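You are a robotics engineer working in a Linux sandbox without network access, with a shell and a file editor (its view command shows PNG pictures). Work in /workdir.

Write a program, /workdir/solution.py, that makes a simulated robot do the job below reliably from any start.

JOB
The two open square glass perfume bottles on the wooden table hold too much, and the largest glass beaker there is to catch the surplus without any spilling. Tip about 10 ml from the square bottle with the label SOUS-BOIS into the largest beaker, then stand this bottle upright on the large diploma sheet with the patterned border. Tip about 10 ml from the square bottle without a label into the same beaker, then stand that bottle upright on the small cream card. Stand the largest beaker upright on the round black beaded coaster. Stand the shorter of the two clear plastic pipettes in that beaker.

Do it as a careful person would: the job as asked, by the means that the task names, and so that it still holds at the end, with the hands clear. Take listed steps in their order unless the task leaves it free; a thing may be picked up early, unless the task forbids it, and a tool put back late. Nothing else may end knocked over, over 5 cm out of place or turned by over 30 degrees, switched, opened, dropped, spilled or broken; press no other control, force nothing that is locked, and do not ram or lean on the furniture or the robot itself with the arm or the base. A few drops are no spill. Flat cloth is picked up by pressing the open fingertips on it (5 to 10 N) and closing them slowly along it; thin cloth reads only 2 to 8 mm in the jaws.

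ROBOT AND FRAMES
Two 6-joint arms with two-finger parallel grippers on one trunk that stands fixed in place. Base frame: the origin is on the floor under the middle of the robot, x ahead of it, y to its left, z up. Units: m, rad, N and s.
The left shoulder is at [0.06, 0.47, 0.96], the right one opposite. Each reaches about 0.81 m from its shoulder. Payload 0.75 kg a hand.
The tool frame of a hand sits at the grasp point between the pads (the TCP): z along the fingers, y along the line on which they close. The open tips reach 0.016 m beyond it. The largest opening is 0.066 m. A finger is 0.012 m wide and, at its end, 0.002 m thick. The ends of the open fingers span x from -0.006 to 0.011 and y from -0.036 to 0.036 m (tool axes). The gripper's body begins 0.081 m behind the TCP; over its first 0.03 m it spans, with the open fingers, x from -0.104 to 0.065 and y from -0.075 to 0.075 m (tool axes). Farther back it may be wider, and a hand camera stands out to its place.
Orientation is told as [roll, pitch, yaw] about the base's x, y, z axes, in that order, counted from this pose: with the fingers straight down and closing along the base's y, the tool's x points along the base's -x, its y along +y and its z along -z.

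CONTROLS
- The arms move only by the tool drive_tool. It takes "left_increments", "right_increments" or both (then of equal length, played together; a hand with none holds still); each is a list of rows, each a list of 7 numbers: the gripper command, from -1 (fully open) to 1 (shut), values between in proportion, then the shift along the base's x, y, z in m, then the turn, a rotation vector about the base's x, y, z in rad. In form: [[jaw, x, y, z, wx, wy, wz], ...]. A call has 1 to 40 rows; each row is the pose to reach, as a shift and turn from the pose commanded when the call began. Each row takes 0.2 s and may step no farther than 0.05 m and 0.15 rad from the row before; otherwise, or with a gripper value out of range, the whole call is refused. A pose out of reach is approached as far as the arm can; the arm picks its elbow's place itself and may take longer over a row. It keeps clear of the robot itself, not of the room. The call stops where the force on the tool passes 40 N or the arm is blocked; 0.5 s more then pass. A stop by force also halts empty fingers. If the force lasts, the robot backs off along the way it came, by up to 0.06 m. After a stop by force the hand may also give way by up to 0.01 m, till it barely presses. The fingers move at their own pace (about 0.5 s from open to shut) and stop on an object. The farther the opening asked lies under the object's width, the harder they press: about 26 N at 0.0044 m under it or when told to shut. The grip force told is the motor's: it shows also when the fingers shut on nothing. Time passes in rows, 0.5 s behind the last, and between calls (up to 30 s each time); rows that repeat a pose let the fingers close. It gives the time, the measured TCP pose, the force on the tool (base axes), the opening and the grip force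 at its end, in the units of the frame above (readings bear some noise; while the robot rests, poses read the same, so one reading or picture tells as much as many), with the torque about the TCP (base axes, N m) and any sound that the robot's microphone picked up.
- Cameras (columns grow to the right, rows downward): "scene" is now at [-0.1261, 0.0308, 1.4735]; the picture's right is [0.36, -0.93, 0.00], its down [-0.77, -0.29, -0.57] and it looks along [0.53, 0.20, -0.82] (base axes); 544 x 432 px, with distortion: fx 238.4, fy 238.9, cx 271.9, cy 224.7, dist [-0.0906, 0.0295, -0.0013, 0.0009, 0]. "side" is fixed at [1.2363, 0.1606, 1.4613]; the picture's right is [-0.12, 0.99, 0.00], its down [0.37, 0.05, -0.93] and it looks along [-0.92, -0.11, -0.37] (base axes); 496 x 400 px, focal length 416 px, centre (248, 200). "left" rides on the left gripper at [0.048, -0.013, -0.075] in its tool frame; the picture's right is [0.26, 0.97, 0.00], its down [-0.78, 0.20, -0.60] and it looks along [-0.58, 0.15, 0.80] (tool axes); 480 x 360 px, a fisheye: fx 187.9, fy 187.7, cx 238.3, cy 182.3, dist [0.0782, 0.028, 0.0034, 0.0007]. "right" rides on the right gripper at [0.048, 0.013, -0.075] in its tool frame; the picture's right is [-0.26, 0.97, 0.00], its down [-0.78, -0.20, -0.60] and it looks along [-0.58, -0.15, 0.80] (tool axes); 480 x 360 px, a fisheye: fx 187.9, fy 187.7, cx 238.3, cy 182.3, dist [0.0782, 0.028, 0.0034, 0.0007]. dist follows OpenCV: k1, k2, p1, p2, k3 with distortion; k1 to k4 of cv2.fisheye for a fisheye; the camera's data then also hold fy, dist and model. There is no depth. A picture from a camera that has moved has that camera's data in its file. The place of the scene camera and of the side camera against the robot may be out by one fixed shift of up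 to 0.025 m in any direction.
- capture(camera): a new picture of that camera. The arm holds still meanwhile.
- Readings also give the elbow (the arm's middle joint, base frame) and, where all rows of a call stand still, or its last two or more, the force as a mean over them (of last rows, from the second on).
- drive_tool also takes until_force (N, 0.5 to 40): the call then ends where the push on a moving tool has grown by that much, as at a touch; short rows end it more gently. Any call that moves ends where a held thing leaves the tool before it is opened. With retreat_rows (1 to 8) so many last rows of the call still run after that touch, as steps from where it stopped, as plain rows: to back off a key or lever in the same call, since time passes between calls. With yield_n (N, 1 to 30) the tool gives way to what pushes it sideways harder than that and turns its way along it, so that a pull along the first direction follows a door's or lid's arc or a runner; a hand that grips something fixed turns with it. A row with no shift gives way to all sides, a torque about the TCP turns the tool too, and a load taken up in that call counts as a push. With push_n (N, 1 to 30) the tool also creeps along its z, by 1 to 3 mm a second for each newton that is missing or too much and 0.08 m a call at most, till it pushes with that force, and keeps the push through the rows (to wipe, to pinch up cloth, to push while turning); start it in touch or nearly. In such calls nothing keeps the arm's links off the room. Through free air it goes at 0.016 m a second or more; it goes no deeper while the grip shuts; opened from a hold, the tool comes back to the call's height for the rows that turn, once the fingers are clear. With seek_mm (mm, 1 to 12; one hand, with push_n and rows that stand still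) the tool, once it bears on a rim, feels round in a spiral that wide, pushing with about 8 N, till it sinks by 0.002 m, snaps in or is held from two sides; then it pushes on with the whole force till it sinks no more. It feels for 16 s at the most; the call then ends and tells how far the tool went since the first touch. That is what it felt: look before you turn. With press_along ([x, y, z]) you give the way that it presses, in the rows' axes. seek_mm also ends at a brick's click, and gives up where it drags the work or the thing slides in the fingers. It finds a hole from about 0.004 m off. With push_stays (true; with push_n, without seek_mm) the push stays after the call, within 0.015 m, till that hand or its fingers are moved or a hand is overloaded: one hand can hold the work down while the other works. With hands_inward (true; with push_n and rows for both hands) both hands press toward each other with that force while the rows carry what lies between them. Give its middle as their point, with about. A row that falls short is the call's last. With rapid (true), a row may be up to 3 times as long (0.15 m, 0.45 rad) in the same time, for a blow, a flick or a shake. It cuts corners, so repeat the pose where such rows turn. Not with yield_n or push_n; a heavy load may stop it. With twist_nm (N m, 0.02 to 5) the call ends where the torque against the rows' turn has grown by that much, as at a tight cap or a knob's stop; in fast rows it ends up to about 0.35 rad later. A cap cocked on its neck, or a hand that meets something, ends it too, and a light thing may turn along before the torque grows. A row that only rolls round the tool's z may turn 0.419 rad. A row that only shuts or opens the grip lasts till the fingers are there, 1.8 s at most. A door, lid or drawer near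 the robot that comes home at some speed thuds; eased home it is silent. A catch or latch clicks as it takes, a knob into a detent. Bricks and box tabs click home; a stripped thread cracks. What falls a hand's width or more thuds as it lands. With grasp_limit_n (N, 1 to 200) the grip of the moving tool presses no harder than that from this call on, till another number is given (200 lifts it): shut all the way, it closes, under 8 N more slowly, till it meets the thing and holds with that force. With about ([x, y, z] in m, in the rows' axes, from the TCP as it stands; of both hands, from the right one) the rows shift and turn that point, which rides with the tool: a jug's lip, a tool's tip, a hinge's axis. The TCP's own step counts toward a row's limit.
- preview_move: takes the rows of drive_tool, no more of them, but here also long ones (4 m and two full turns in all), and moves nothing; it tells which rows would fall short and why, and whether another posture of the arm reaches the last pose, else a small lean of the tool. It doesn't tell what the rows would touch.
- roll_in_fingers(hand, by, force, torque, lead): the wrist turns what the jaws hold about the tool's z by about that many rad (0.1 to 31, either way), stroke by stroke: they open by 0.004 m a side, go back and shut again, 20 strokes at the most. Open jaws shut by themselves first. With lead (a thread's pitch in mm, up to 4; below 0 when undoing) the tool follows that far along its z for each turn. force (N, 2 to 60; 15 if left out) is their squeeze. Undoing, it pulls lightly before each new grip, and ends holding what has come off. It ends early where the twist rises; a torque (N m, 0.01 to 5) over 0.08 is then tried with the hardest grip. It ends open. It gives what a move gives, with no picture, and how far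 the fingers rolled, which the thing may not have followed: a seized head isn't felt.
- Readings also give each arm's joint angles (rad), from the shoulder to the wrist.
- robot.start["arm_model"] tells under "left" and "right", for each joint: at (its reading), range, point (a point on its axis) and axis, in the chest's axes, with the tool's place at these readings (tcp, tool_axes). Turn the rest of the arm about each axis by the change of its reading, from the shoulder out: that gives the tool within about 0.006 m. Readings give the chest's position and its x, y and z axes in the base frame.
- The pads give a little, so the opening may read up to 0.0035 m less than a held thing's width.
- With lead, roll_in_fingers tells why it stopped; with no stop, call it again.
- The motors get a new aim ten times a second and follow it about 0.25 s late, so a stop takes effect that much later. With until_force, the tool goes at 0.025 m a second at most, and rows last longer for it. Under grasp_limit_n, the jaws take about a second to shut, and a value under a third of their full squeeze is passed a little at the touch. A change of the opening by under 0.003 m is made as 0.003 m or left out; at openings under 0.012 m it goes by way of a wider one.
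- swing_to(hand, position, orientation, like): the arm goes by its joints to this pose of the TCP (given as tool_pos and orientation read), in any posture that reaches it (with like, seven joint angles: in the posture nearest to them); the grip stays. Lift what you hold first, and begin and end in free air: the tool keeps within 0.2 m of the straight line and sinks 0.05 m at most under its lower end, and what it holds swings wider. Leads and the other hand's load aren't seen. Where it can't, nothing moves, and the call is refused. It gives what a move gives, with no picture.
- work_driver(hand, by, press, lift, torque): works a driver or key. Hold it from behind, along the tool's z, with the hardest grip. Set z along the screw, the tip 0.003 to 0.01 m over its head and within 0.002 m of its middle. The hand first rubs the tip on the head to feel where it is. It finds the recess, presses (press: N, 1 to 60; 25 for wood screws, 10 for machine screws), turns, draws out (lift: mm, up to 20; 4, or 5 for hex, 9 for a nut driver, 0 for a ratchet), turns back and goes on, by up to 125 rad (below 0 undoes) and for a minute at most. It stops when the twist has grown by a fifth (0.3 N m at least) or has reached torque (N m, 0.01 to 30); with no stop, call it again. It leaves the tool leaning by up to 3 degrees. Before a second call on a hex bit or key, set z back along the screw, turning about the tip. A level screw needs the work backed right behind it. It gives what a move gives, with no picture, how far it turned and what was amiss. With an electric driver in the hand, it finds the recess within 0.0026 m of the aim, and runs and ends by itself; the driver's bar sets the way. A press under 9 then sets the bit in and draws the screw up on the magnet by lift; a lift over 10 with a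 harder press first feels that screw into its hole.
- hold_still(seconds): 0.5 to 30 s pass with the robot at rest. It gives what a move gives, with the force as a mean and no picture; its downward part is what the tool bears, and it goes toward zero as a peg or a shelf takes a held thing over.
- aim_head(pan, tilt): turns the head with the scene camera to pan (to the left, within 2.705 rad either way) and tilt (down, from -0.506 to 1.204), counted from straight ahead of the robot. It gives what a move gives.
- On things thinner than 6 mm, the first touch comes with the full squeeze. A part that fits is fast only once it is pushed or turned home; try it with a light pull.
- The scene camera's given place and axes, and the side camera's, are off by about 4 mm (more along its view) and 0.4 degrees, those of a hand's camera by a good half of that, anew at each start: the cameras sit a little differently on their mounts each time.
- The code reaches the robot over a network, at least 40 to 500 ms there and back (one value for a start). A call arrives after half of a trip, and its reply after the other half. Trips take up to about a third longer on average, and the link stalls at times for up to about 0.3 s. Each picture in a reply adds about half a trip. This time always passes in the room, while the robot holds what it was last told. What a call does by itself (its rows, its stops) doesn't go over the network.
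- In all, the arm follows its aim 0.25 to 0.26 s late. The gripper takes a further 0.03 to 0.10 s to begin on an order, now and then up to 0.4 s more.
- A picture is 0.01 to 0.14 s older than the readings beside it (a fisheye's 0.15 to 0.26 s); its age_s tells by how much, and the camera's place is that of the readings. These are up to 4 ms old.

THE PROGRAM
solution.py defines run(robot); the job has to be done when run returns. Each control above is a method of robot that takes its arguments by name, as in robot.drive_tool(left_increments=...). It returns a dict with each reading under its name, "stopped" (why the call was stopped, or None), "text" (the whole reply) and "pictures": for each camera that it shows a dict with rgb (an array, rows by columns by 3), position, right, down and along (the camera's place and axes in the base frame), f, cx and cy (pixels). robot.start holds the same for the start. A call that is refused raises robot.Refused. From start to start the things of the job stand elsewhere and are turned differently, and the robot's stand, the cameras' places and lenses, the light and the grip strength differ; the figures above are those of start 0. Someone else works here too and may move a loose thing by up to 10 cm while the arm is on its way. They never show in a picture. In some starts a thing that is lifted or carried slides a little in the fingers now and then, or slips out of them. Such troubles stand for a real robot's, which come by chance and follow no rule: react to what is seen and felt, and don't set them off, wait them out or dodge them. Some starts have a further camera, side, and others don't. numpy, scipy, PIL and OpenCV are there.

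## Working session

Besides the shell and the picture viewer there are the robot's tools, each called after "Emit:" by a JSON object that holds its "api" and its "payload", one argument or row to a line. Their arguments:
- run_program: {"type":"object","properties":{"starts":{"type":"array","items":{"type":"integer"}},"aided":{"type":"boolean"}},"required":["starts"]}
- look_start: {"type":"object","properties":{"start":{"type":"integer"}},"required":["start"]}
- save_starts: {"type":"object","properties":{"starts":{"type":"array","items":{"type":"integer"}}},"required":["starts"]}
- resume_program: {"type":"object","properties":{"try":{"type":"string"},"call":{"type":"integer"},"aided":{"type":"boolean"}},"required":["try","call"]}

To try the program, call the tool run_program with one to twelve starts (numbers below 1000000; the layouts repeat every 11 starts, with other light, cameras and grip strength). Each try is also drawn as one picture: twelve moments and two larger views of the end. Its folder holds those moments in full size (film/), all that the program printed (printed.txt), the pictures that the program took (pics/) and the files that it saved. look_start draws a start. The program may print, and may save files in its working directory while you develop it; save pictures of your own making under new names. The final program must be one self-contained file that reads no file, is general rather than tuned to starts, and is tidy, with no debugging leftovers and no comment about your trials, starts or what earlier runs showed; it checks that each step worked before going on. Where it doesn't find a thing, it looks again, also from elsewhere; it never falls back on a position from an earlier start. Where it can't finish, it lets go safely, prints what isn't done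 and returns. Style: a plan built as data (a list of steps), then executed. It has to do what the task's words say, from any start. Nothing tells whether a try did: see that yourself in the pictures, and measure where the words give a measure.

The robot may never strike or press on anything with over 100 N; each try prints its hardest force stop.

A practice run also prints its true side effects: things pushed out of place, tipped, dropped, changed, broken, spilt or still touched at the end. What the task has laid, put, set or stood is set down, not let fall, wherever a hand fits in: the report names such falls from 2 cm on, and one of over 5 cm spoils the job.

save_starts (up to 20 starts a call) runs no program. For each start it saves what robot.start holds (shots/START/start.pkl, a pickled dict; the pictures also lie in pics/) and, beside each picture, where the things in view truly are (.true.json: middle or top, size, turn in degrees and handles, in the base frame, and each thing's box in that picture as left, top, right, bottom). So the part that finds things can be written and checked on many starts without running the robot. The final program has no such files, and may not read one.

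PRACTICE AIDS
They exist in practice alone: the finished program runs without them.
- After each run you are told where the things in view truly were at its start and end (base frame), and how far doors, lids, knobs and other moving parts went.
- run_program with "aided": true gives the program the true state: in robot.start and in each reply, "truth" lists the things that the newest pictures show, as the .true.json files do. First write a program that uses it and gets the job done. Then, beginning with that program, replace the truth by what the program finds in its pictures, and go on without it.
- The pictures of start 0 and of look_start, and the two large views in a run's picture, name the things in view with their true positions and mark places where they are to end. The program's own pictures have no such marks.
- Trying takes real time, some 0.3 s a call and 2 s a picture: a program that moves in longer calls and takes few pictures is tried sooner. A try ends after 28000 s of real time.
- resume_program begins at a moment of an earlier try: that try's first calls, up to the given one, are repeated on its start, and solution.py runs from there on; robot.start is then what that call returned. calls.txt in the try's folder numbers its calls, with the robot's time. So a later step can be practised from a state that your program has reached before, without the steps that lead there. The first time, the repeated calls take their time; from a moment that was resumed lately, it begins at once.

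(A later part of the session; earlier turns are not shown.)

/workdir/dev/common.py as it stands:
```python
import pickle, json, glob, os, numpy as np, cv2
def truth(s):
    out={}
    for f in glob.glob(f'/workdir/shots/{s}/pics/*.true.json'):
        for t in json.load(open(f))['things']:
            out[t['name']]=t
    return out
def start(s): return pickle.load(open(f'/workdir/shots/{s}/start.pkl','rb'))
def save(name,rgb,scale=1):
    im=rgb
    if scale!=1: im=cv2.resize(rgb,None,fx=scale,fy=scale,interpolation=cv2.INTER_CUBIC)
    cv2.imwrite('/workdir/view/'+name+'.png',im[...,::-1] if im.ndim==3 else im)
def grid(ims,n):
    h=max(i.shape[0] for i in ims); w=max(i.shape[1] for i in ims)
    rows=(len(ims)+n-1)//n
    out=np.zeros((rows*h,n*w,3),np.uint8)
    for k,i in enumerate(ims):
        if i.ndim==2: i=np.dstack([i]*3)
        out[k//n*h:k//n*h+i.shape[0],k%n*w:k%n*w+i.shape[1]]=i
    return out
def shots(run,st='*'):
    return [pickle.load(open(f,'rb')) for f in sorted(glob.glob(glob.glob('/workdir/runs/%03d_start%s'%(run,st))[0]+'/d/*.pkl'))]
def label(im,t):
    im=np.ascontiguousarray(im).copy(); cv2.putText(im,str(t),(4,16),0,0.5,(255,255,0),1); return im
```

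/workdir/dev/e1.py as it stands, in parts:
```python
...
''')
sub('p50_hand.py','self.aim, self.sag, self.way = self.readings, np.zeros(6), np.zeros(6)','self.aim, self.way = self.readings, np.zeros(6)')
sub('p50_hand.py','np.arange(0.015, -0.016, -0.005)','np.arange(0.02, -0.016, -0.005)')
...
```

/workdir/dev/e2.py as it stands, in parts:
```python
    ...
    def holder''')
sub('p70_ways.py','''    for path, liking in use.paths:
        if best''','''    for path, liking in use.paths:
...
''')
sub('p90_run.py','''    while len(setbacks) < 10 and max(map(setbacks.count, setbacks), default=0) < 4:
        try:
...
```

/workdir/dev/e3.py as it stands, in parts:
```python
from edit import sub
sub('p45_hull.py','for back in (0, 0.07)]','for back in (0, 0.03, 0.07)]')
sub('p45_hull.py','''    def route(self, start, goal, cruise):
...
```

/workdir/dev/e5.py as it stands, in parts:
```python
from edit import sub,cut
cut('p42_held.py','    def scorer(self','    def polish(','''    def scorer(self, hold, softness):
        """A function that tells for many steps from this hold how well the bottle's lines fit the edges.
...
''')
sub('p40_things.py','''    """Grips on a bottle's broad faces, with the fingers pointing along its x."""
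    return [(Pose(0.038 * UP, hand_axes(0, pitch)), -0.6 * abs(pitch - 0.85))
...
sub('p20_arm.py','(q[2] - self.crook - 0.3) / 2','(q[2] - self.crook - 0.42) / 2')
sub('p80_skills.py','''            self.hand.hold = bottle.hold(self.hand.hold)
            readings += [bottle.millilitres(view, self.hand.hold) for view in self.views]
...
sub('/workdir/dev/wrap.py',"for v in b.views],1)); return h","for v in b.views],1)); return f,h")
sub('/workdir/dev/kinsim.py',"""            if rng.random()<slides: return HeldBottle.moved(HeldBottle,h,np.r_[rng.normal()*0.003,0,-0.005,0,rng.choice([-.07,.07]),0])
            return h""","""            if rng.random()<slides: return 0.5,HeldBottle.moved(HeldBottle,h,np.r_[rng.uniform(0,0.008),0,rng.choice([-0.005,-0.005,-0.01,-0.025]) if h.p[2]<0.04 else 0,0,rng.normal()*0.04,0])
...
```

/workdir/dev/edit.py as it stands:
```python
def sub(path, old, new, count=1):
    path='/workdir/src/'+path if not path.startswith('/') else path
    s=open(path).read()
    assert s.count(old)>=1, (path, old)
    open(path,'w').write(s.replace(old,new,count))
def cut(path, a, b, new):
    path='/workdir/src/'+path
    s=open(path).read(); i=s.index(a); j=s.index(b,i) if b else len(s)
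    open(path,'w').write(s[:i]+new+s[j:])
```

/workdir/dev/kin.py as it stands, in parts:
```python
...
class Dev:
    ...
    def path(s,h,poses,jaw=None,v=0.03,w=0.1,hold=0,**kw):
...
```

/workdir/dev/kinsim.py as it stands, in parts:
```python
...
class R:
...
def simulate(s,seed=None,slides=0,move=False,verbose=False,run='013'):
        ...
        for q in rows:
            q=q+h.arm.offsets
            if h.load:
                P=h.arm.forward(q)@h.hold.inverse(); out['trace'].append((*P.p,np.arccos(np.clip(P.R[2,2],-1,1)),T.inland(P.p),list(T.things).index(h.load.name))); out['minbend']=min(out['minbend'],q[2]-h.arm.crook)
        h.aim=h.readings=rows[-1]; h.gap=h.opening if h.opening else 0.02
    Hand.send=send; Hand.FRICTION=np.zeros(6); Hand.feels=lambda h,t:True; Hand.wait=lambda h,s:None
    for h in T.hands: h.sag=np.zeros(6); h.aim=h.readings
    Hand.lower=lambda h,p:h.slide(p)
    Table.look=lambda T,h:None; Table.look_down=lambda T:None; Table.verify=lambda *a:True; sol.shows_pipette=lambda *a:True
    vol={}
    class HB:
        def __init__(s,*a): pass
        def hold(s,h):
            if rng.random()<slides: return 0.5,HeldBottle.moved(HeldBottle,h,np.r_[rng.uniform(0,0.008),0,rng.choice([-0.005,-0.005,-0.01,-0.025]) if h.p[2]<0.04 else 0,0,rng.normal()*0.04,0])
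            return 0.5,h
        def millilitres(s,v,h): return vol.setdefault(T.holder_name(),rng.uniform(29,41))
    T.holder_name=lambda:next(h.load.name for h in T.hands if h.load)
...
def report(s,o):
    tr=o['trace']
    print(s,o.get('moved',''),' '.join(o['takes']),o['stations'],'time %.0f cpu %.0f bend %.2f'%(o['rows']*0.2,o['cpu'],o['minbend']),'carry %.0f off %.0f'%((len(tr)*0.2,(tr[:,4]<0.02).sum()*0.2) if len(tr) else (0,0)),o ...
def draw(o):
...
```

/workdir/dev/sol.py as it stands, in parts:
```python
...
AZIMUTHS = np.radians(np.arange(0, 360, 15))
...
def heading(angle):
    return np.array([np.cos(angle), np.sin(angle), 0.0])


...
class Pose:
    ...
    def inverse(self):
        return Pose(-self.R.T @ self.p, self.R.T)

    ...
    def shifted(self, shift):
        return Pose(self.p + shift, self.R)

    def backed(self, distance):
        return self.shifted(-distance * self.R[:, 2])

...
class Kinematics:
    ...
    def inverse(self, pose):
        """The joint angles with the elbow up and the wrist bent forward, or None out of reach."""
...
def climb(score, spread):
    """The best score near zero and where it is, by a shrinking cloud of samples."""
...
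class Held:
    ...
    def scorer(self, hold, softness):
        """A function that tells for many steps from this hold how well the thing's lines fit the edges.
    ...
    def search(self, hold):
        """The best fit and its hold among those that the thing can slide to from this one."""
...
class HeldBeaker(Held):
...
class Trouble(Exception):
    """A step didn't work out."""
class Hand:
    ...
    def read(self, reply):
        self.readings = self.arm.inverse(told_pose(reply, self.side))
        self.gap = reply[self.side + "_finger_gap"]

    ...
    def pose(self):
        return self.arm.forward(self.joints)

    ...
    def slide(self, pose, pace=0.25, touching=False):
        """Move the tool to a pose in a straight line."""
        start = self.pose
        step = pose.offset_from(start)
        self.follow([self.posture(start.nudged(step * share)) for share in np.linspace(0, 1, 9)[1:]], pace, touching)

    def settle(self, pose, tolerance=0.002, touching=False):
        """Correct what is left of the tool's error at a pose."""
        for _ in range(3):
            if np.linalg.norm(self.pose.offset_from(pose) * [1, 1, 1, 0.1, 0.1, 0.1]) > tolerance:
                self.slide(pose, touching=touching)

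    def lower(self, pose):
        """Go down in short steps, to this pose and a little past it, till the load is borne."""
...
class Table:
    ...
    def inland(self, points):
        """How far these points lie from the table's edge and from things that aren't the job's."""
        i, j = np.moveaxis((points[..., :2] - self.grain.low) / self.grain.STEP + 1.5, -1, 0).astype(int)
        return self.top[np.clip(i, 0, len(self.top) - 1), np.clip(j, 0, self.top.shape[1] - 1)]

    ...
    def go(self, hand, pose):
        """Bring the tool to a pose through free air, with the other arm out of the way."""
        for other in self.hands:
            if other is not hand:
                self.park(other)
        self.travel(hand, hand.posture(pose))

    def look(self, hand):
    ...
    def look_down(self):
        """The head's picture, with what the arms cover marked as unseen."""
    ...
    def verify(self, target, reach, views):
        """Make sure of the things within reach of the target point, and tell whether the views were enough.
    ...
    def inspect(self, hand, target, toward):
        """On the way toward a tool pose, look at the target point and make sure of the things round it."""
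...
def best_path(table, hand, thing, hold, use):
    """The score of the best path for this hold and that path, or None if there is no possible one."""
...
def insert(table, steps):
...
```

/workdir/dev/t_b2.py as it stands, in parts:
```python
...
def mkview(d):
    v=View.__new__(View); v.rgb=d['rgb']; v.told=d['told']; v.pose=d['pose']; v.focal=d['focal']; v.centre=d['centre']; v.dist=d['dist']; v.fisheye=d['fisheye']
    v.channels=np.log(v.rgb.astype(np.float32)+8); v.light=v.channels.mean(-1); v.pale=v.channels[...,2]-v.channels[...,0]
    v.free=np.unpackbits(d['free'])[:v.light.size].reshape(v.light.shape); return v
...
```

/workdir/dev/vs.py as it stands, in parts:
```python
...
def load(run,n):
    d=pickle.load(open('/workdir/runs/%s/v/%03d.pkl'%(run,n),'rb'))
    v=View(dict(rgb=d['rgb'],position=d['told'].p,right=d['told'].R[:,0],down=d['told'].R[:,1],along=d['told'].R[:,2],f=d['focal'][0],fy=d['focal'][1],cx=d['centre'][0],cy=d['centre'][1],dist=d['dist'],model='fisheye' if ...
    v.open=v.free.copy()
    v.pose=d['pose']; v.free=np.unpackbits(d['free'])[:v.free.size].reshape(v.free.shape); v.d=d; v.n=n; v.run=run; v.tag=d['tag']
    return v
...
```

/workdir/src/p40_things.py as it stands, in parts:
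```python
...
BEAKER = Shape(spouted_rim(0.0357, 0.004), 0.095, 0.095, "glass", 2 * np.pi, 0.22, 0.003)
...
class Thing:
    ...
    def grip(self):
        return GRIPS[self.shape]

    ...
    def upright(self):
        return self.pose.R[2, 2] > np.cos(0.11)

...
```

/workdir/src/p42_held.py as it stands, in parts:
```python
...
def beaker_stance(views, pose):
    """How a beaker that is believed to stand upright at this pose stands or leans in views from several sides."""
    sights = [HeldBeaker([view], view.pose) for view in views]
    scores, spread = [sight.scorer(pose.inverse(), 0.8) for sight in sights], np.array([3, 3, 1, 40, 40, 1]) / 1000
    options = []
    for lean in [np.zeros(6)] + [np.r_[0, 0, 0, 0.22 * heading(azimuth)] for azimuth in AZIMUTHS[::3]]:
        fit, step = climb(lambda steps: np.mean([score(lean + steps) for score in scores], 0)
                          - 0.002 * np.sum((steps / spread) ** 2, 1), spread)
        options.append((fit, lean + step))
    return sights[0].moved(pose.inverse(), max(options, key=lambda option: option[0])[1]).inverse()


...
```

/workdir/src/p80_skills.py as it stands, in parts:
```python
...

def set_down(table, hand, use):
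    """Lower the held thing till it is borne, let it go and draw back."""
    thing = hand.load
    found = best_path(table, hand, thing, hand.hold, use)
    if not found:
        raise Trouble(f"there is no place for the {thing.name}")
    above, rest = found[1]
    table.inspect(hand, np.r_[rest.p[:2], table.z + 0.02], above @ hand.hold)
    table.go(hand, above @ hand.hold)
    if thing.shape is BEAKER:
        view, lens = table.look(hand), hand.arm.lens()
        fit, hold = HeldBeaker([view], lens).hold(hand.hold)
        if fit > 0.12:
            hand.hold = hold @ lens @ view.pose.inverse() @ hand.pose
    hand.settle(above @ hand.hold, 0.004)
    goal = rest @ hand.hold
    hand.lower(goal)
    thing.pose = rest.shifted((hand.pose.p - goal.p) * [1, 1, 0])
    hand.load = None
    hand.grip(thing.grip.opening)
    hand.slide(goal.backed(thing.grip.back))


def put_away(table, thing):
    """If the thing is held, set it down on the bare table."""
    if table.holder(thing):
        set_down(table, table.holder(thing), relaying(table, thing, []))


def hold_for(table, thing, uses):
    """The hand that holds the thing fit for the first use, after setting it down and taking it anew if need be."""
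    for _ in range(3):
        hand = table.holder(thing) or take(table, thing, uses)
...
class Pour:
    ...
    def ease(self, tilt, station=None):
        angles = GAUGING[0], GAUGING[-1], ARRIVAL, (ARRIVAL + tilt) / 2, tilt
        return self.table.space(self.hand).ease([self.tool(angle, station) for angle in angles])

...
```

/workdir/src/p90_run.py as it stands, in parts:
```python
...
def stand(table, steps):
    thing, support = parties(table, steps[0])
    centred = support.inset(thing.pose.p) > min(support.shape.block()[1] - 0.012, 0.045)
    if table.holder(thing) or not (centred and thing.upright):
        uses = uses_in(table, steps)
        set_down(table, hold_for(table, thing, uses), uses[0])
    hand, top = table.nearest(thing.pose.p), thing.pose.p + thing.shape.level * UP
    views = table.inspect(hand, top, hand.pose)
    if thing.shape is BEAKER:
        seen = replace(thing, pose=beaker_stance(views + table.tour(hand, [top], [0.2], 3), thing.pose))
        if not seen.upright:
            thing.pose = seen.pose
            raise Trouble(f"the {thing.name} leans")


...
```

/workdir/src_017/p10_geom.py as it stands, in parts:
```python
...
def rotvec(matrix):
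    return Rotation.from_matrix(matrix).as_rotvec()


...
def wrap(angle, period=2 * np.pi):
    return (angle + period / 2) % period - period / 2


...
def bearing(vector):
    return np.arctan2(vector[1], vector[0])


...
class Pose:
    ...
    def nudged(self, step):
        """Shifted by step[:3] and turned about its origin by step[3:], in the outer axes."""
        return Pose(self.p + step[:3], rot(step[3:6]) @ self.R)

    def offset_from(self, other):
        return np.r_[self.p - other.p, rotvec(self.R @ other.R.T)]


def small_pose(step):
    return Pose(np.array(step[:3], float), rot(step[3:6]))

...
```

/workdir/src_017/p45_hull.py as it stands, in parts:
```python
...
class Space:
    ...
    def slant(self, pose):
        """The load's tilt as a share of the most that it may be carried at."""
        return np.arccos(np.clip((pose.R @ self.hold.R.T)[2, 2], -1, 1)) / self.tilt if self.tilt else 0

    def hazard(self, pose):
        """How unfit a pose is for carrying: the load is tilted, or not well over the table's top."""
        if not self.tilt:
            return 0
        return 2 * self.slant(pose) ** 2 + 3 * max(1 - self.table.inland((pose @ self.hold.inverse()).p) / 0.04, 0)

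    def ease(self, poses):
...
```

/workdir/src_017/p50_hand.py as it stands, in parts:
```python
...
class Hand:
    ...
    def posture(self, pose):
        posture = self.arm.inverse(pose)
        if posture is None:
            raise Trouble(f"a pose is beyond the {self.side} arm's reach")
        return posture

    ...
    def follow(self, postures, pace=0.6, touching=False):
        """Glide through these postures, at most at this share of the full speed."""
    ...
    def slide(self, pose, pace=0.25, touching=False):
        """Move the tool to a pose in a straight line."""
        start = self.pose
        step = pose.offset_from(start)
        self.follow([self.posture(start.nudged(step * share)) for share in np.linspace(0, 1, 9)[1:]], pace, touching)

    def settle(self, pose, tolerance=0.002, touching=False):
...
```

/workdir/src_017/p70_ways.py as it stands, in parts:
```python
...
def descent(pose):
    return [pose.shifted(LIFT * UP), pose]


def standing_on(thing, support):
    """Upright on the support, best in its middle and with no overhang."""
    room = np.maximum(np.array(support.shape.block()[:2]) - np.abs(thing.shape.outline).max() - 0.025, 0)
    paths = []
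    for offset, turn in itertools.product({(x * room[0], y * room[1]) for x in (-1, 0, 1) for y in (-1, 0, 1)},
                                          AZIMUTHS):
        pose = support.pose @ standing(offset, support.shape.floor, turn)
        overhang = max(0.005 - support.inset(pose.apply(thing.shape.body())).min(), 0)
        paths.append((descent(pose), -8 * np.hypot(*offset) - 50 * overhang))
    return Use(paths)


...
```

View /workdir/view/b4.png

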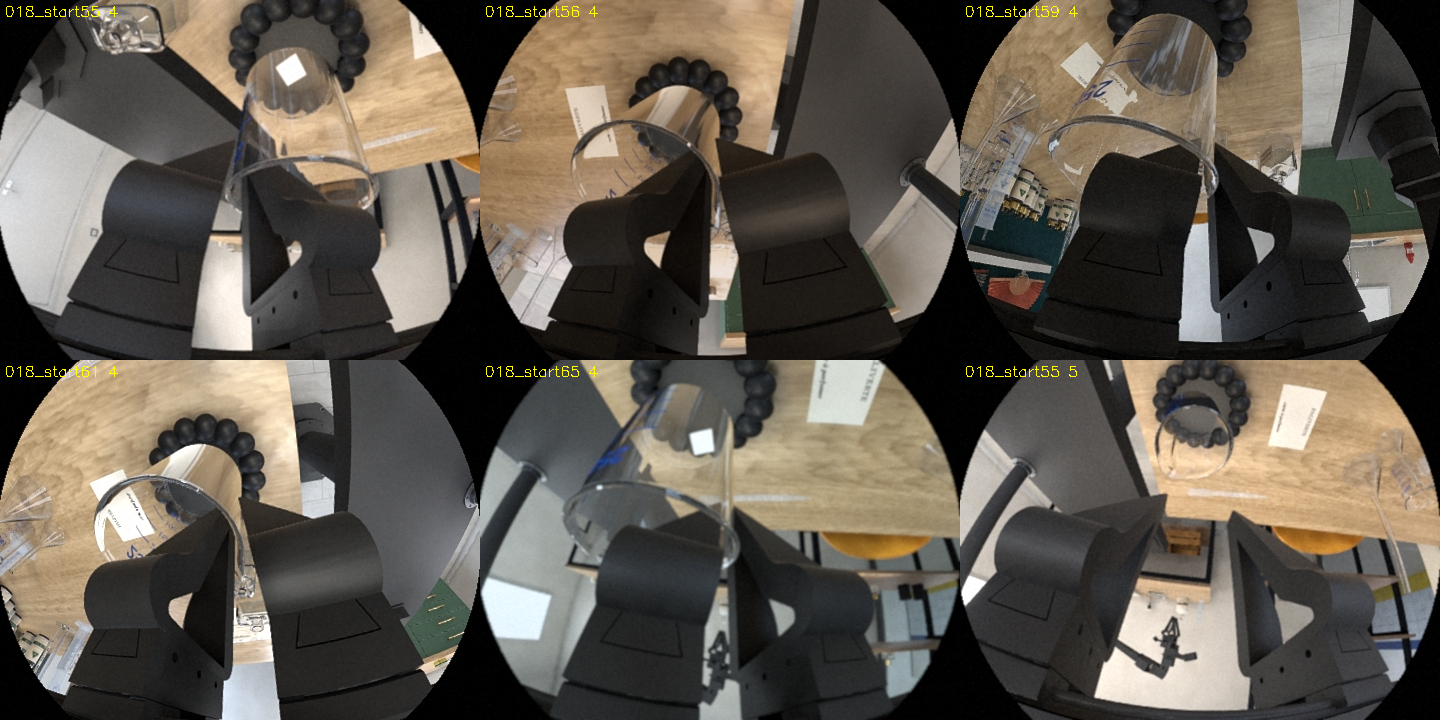

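```bash
cd /workdir/dev; cat > t_b6.py <<'E'
import sol,pickle,glob,sys,re,numpy as np,cv2,time
from sol import *
from t_b2 import mkview
np.set_printoptions(precision=1,suppress=True,linewidth=200)
def stance(views,pose,stiff,leans,spread):
    sights=[HeldBeaker([v],v.pose) for v in views]; scores=[s.scorer(pose.inverse(),0.8) for s in sights]; options=[]
    for lean in [np.zeros(6)]+[np.r_[0,0,0,l*heading(a)] for l in leans for a in AZIMUTHS[::3]]:
        fit,step=climb(lambda steps:np.mean([s(lean+steps) for s in scores],0)-stiff*np.sum((steps/spread)**2,1),spread); options.append((fit,lean+step))
    return np.degrees(np.linalg.norm(max(options,key=lambda o:o[0])[1][3:5]))
for r in sorted(glob.glob('/workdir/runs/018_start*')):
    if r.endswith('64'): continue
    log=open(r+'/log.txt').read().split('\n'); looks=[]
    for l in log:
        m=re.search(r'look (\d+)',l)
        if m: looks.append(int(m[1]))
        if 'stance' in l:
            ns=looks[-4:]; ds=[pickle.load(open(r+'/v/%03d.pkl'%n,'rb')) for n in ns+[ns[0]+1]]; views=[mkview(d) for d in ds]; pose=ds[1]['things']['beaker']
            sp=np.array([3,3,1,40,40,1])/1000; t0=time.time()
            print(r[14:],ds[1]['truth']['large glass beaker']['tilt'],np.array([stance(views,pose,0.002,[0.22],sp),stance(views,pose,0.0005,[0.22],sp),stance(views,pose,0.0005,[0.17],sp*[1,1,2,1.3,1.3,1]),stance(views,pose,0.001,[0.11,0.22],sp),stance(views[:4],pose,0.0005,[0.17],sp*[1,1,2,1.3,1.3,1])]),'%.1f'%(time.time()-t0))
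E
OMP_NUM_THREADS=1 python t_b6.py
```

```text
018_start31 0 [2.4 2.5 2.5 2.5 2.3] 15.6
018_start55 14 [14.3 14.4 14.2 14.4 14.1] 17.1
018_start55 0 [2.6 2.9 2.9 3.2 2.8] 15.3
018_start56 0 [2.  2.2 2.1 2.2 2. ] 15.9
018_start57 0 [1.6 1.7 1.7 1.7 1.6] 15.1
018_start58 0 [1.1 1.2 1.2 1.1 1. ] 16.8
018_start59 0 [1.6 1.6 1.5 1.6 1.5] 15.8
018_start60 0 [1.5 1.5 1.5 1.5 1.4] 16.6
018_start61 12 [13.3 13.1 13.  13.2 12.9] 15.3
018_start61 0 [1.6 1.6 1.6 1.6 1.5] 15.1
018_start62 7 [5.  5.1 5.2 5.3 7.4] 12.9
018_start63 7 [8.3 8.2 7.7 7.8 7.8] 12.3
018_start63 0 [2.5 2.8 2.8 2.7 3. ] 14.3
018_start65 0 [0.9 0.9 0.9 0.9 1. ] 13.7
```

```bash
cd /workdir/dev; python - <<'E'
from edit import *
sub('p42_held.py','np.array([3, 3, 1, 40, 40, 1]) / 1000','np.array([3, 3, 2, 50, 50, 1]) / 1000')
sub('p42_held.py','0.22 * heading(azimuth)','0.17 * heading(azimuth)')
sub('p42_held.py','- 0.002 * np.sum((steps / spread) ** 2, 1)','- 0.0005 * np.sum((steps / spread) ** 2, 1)')
sub('p40_things.py','np.cos(0.11)','np.cos(0.085)')
sub('p90_run.py','beaker_stance(views + table.tour','beaker_stance(views[:1] + table.tour')
cut('p80_skills.py','def set_down(','def put_away(','''def set_down(table, hand, use):
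    """Lower the held thing till it is borne, let it go and draw back.

    The place is inspected on the way; after a short and low hop, from right above it.
    """
    thing = hand.load
    found = best_path(table, hand, thing, hand.hold, use)
    if not found:
        raise Trouble(f"there is no place for the {thing.name}")
    above, rest = found[1]
    place = np.r_[rest.p[:2], table.z + 0.02]
    hop = np.linalg.norm(((hand.pose @ hand.hold.inverse()).p - above.p) * [1, 1, 4]) < 0.16
    if not hop:
        table.inspect(hand, place, above @ hand.hold)
    table.go(hand, above @ hand.hold)
    view, lens = table.look(hand), hand.arm.lens()
    if hop and not table.verify(place, 0, [view, table.look_down()]):
        raise Trouble(f"the place for the {thing.name} had to be looked for")
    if thing.shape is BEAKER:
        fit, hold = HeldBeaker([view], lens).hold(hand.hold)
        if fit > 0.12:
            hand.hold = hold @ lens @ view.pose.inverse() @ hand.pose
    hand.settle(above @ hand.hold, 0.003)
    goal = rest @ hand.hold
    hand.lower(goal)
    thing.pose = rest.shifted((hand.pose.p - goal.p) * [1, 1, 0])
    hand.load = None
    hand.grip(thing.grip.opening)
    hand.slide(goal.backed(thing.grip.back))


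''')
sub('p45_hull.py','''        """How unfit a pose is for carrying: the load is tilted, or not well over the table's top."""
        if not self.tilt:
            return 0
        return 2 * self.slant(pose) ** 2 + 3 * max(1 - self.table.inland((pose @ self.hold.inverse()).p) / 0.04, 0)
''','''        """How unfit a pose is for carrying: the load is tilted, high up, or not well over the table's top."""
        if not self.tilt:
            return 0
        foot = (pose @ self.hold.inverse()).p
        return 2 * self.slant(pose) ** 2 + 5 * (foot[2] - self.table.z) + 3 * max(1 - self.table.inland(foot) / 0.04, 0)
''')
s=open('kinsim.py').read()
s=s.replace("Table.look=lambda T,h:None;","Table.look=lambda T,h:types.SimpleNamespace(pose=h.pose@h.arm.lens()); sol.beaker_stance=lambda v,p:p; HeldBeaker.__init__=lambda *a:None; HeldBeaker.hold=lambda s,h:(0.5,h);")
s=s.replace("o['text'].replace","'beaker %.0fs high %.0fs top %.3f'%((tr[:,5]==5).sum()*0.2,((tr[:,5]==5)&(tr[:,2]>o['T'].z+0.065)).sum()*0.2,tr[tr[:,5]==5,2].max(initial=0)-o['T'].z) if len(tr) else '',o['text'].replace")
open('kinsim.py','w').write(s)
E
python build.py; export OMP_NUM_THREADS=1 OPENBLAS_NUM_THREADS=1; (python kinsim.py a 0 1 2 3 4 5 > /tmp/ka.txt 2>&1 &  python kinsim.py b 6 7 8 9 10 > /tmp/kb.txt 2>&1; wait); cat /tmp/ka.txt /tmp/kb.txt
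```

```text
0  l:L60 p:L60 b:L60 s:L55 ['e0.9/b35', 'e0.9/b35'] time 286 cpu 37 bend 0.82 carry 146 off 0 beaker 11s high 5s top 0.138 
1  l:R45 l:L45 p:L65 p:R60 b:R90 s:R65 ['e1.0/b35', 'e1.0/b35'] time 370 cpu 38 bend 0.75 carry 163 off 0 beaker 22s high 9s top 0.092 
2  l:R60 p:R45 b:R90 s:R65 ['e1.0/b35', 'e1.0/b35'] time 259 cpu 16 bend 0.67 carry 110 off 0 beaker 6s high 1s top 0.087 
3  l:R35 p:R40 b:R80 s:R75 ['e1.0/b35', 'e1.0/b35'] time 276 cpu 22 bend 0.50 carry 126 off 0 beaker 10s high 3s top 0.091 
4  l:L60 p:L60 b:L60 s:L55 ['e0.8/b35', 'e0.8/b35'] time 279 cpu 26 bend 0.82 carry 134 off 0 beaker 11s high 4s top 0.136 
5  l:L70 p:L70 b:L60 s:L55 ['e0.1/b35', 'e0.1/b35'] time 255 cpu 14 bend 0.51 carry 115 off 17 beaker 14s high 9s top 0.139 
6  l:R45 p:R40 b:R90 s:R65 ['e1.0/b35', 'e1.0/b35'] time 284 cpu 27 bend 0.48 carry 127 off 0 beaker 20s high 8s top 0.092 
7  l:L50 l:R40 p:R40 b:R90 s:R65 ['e1.0/b35', 'e1.0/b35'] time 331 cpu 25 bend 0.51 carry 148 off 0 beaker 22s high 9s top 0.092 
8  l:L65 p:L65 b:L60 s:R55 ['e0.8/b35', 'e0.8/b35'] time 314 cpu 30 bend 0.77 carry 149 off 0 beaker 9s high 2s top 0.090 
9  l:L60 p:L60 b:L60 s:R55 ['e0.7/b35', 'e0.7/b35'] time 289 cpu 33 bend 0.73 carry 133 off 0 beaker 10s high 2s top 0.084 
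10  l:L60 p:L60 b:L60 s:R55 ['e0.7/b35', 'e0.7/b35'] time 283 cpu 28 bend 0.72 carry 130 off 0 beaker 9s high 1s top 0.085 
```

```bash
cd /workdir/dev; python - <<'E'
from edit import *
sub('p45_hull.py','''        """How unfit a pose is for carrying: the load is tilted, high up, or not well over the table's top."""
        if not self.tilt:
            return 0
        foot = (pose @ self.hold.inverse()).p
        return 2 * self.slant(pose) ** 2 + 5 * (foot[2] - self.table.z) + 3 * max(1 - self.table.inland(foot) / 0.04, 0)
''','''        """How unfit a pose is for carrying: the load is tilted, or not well over the table's top."""
        if not self.tilt:
            return 0
        return 2 * self.slant(pose) ** 2 + 3 * max(1 - self.table.inland((pose @ self.hold.inverse()).p) / 0.04, 0)
''')
sub('p10_geom.py','''        return np.r_[self.p - other.p, rotvec(self.R @ other.R.T)]
''','''        return np.r_[self.p - other.p, rotvec(self.R @ other.R.T)]

    def line_to(self, other):
        return [self.nudged(other.offset_from(self) * share) for share in np.linspace(0, 1, 13)[1:]]
''')
sub('p50_hand.py','''        start = self.pose
        step = pose.offset_from(start)
        self.follow([self.posture(start.nudged(step * share)) for share in np.linspace(0, 1, 9)[1:]], pace, touching)
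''','''        self.follow(list(map(self.posture, self.pose.line_to(pose))), pace, touching)
''')
cut('p80_skills.py','def set_down(','def put_away(','''def bring(table, hand, pose):
    """Carry the held thing to a pose over its place, and make sure of that place.

    A short and level way is made straight and low. On any other, the place is inspected beforehand.
    """
    tool, place, space = pose @ hand.hold, np.r_[pose.p[:2], table.z + 0.02], table.space(hand)
    line = hand.pose.line_to(tool)
    if (np.linalg.norm((tool.p - hand.pose.p) * [1, 1, 5]) < 0.25 and space.ease(line) > 0.3
            and max(map(space.hazard, line)) < 0.5):
        hand.slide(tool, 0.35)
        if not table.verify(place, 0, [table.look(hand), table.look_down()]):
            raise Trouble(f"the place for the {hand.load.name} had to be looked for")
    else:
        table.inspect(hand, place, tool)
        table.go(hand, tool)


def set_down(table, hand, use):
    """Lower the held thing till it is borne, let it go and draw back."""
    thing = hand.load
    found = best_path(table, hand, thing, hand.hold, use)
    if not found:
        raise Trouble(f"there is no place for the {thing.name}")
    above, rest = found[1]
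    bring(table, hand, above)
    if thing.shape is BEAKER:
        view, lens = table.look(hand), hand.arm.lens()
        fit, hold = HeldBeaker([view], lens).hold(hand.hold)
        if fit > 0.12:
            hand.hold = hold @ lens @ view.pose.inverse() @ hand.pose
    hand.settle(above @ hand.hold, 0.003)
    goal = rest @ hand.hold
    hand.lower(goal)
    thing.pose = rest.shifted((hand.pose.p - goal.p) * [1, 1, 0])
    hand.load = None
    hand.grip(thing.grip.opening)
    hand.slide(goal.backed(thing.grip.back))


''')
sub('p70_ways.py','''    """Upright on the support, best in its middle and with no overhang."""''','''    """Upright on the support, best in its middle, with no overhang and little turned."""''')
sub('p70_ways.py','''        paths.append((descent(pose), -8 * np.hypot(*offset) - 50 * overhang))''','''        spin = wrap(bearing(pose.R[:, 0]) - bearing(thing.pose.R[:, 0]), thing.shape.period)
        paths.append((descent(pose), -8 * np.hypot(*offset) - 50 * overhang - 0.15 * abs(spin)))''')
E
python build.py; export OMP_NUM_THREADS=1 OPENBLAS_NUM_THREADS=1; (python kinsim.py a 0 1 2 3 4 5 > /tmp/ka.txt 2>&1 &  python kinsim.py b 6 7 8 9 10 > /tmp/kb.txt 2>&1; wait); cat /tmp/ka.txt /tmp/kb.txt
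```

```text
0  l:L60 p:L60 b:L60 s:L55 ['e0.9/b35', 'e0.9/b35'] time 297 cpu 18 bend 0.82 carry 149 off 0 beaker 7s high 0s top 0.052 
1  l:R45 l:L45 p:L55 p:R60 b:R90 s:R65 ['e1.0/b35', 'e1.0/b35'] time 346 cpu 15 bend 0.83 carry 143 off 0 beaker 6s high 0s top 0.052 
2  l:R60 p:R45 b:R90 s:R65 ['e1.0/b35', 'e1.0/b35'] time 259 cpu 10 bend 0.67 carry 110 off 0 beaker 6s high 0s top 0.052 
3  l:R35 p:R40 b:R80 s:R75 ['e1.0/b35', 'e1.0/b35'] time 270 cpu 14 bend 0.50 carry 124 off 0 beaker 7s high 0s top 0.052 
4  l:L60 p:L60 b:L60 s:L55 ['e0.8/b35', 'e0.8/b35'] time 282 cpu 12 bend 0.82 carry 132 off 0 beaker 6s high 0s top 0.052 
5  l:L70 p:L70 b:L60 s:L55 ['e0.1/b35', 'e0.1/b35'] time 267 cpu 7 bend 0.51 carry 119 off 17 beaker 8s high 0s top 0.052 
6  l:R45 p:R40 b:R90 s:R65 ['e1.0/b35', 'e1.0/b35'] time 269 cpu 11 bend 0.48 carry 114 off 0 beaker 6s high 0s top 0.052 
7  l:L50 l:R40 p:R40 b:R90 s:R65 ['e1.0/b35', 'e1.0/b35'] time 315 cpu 13 bend 0.51 carry 134 off 0 beaker 6s high 0s top 0.052 
8  l:L65 p:L65 b:L60 s:R55 ['e0.8/b35', 'e0.8/b35'] time 307 cpu 17 bend 0.77 carry 150 off 0 beaker 6s high 0s top 0.052 
9  l:L60 p:L60 b:L60 s:R55 ['e0.7/b35', 'e0.7/b35'] time 281 cpu 15 bend 0.74 carry 125 off 0 beaker 6s high 0s top 0.052 
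10  l:L60 p:L60 b:L60 s:R55 ['e0.7/b35', 'e0.7/b35'] time 268 cpu 13 bend 0.74 carry 120 off 2 beaker 6s high 0s top 0.052 
```

```bash
cd /workdir; cp dev/sol.py dev/sol_019.py; cat > solution.py <<'E'
import sys; sys.path.insert(0,'/workdir/dev')
from wrap import run
E
cat dev/summ.sh
```

```text
cd /workdir/runs; for d in $(ls -d $1_start* | sort -t t -k3 -n); do echo "== ${d#*start}: $(grep GAUGE $d/log.txt | awk '{printf "%s/%s ",$(NF-4),$NF}') | $(grep 'took with' $d/log.txt | sed -E 's/.*with (.).* pitch ([-0-9]+).*/\1\2/' | tr '\n' ' ')"; grep 'hold fit' $d/log.txt | sed -E 's/.*hold fit//; s/[][]/ /g' | awk '{if($3*$3+$5*$5>16||$1<0.42) print "   slid/fit",$1,$3,$5,$7}';  grep -E 'Error|STOPPED|Not done|  find|^Setback|INJECT' $d/log.txt | sed -E 's/ +/ /g' | cut -c1-110; done
```

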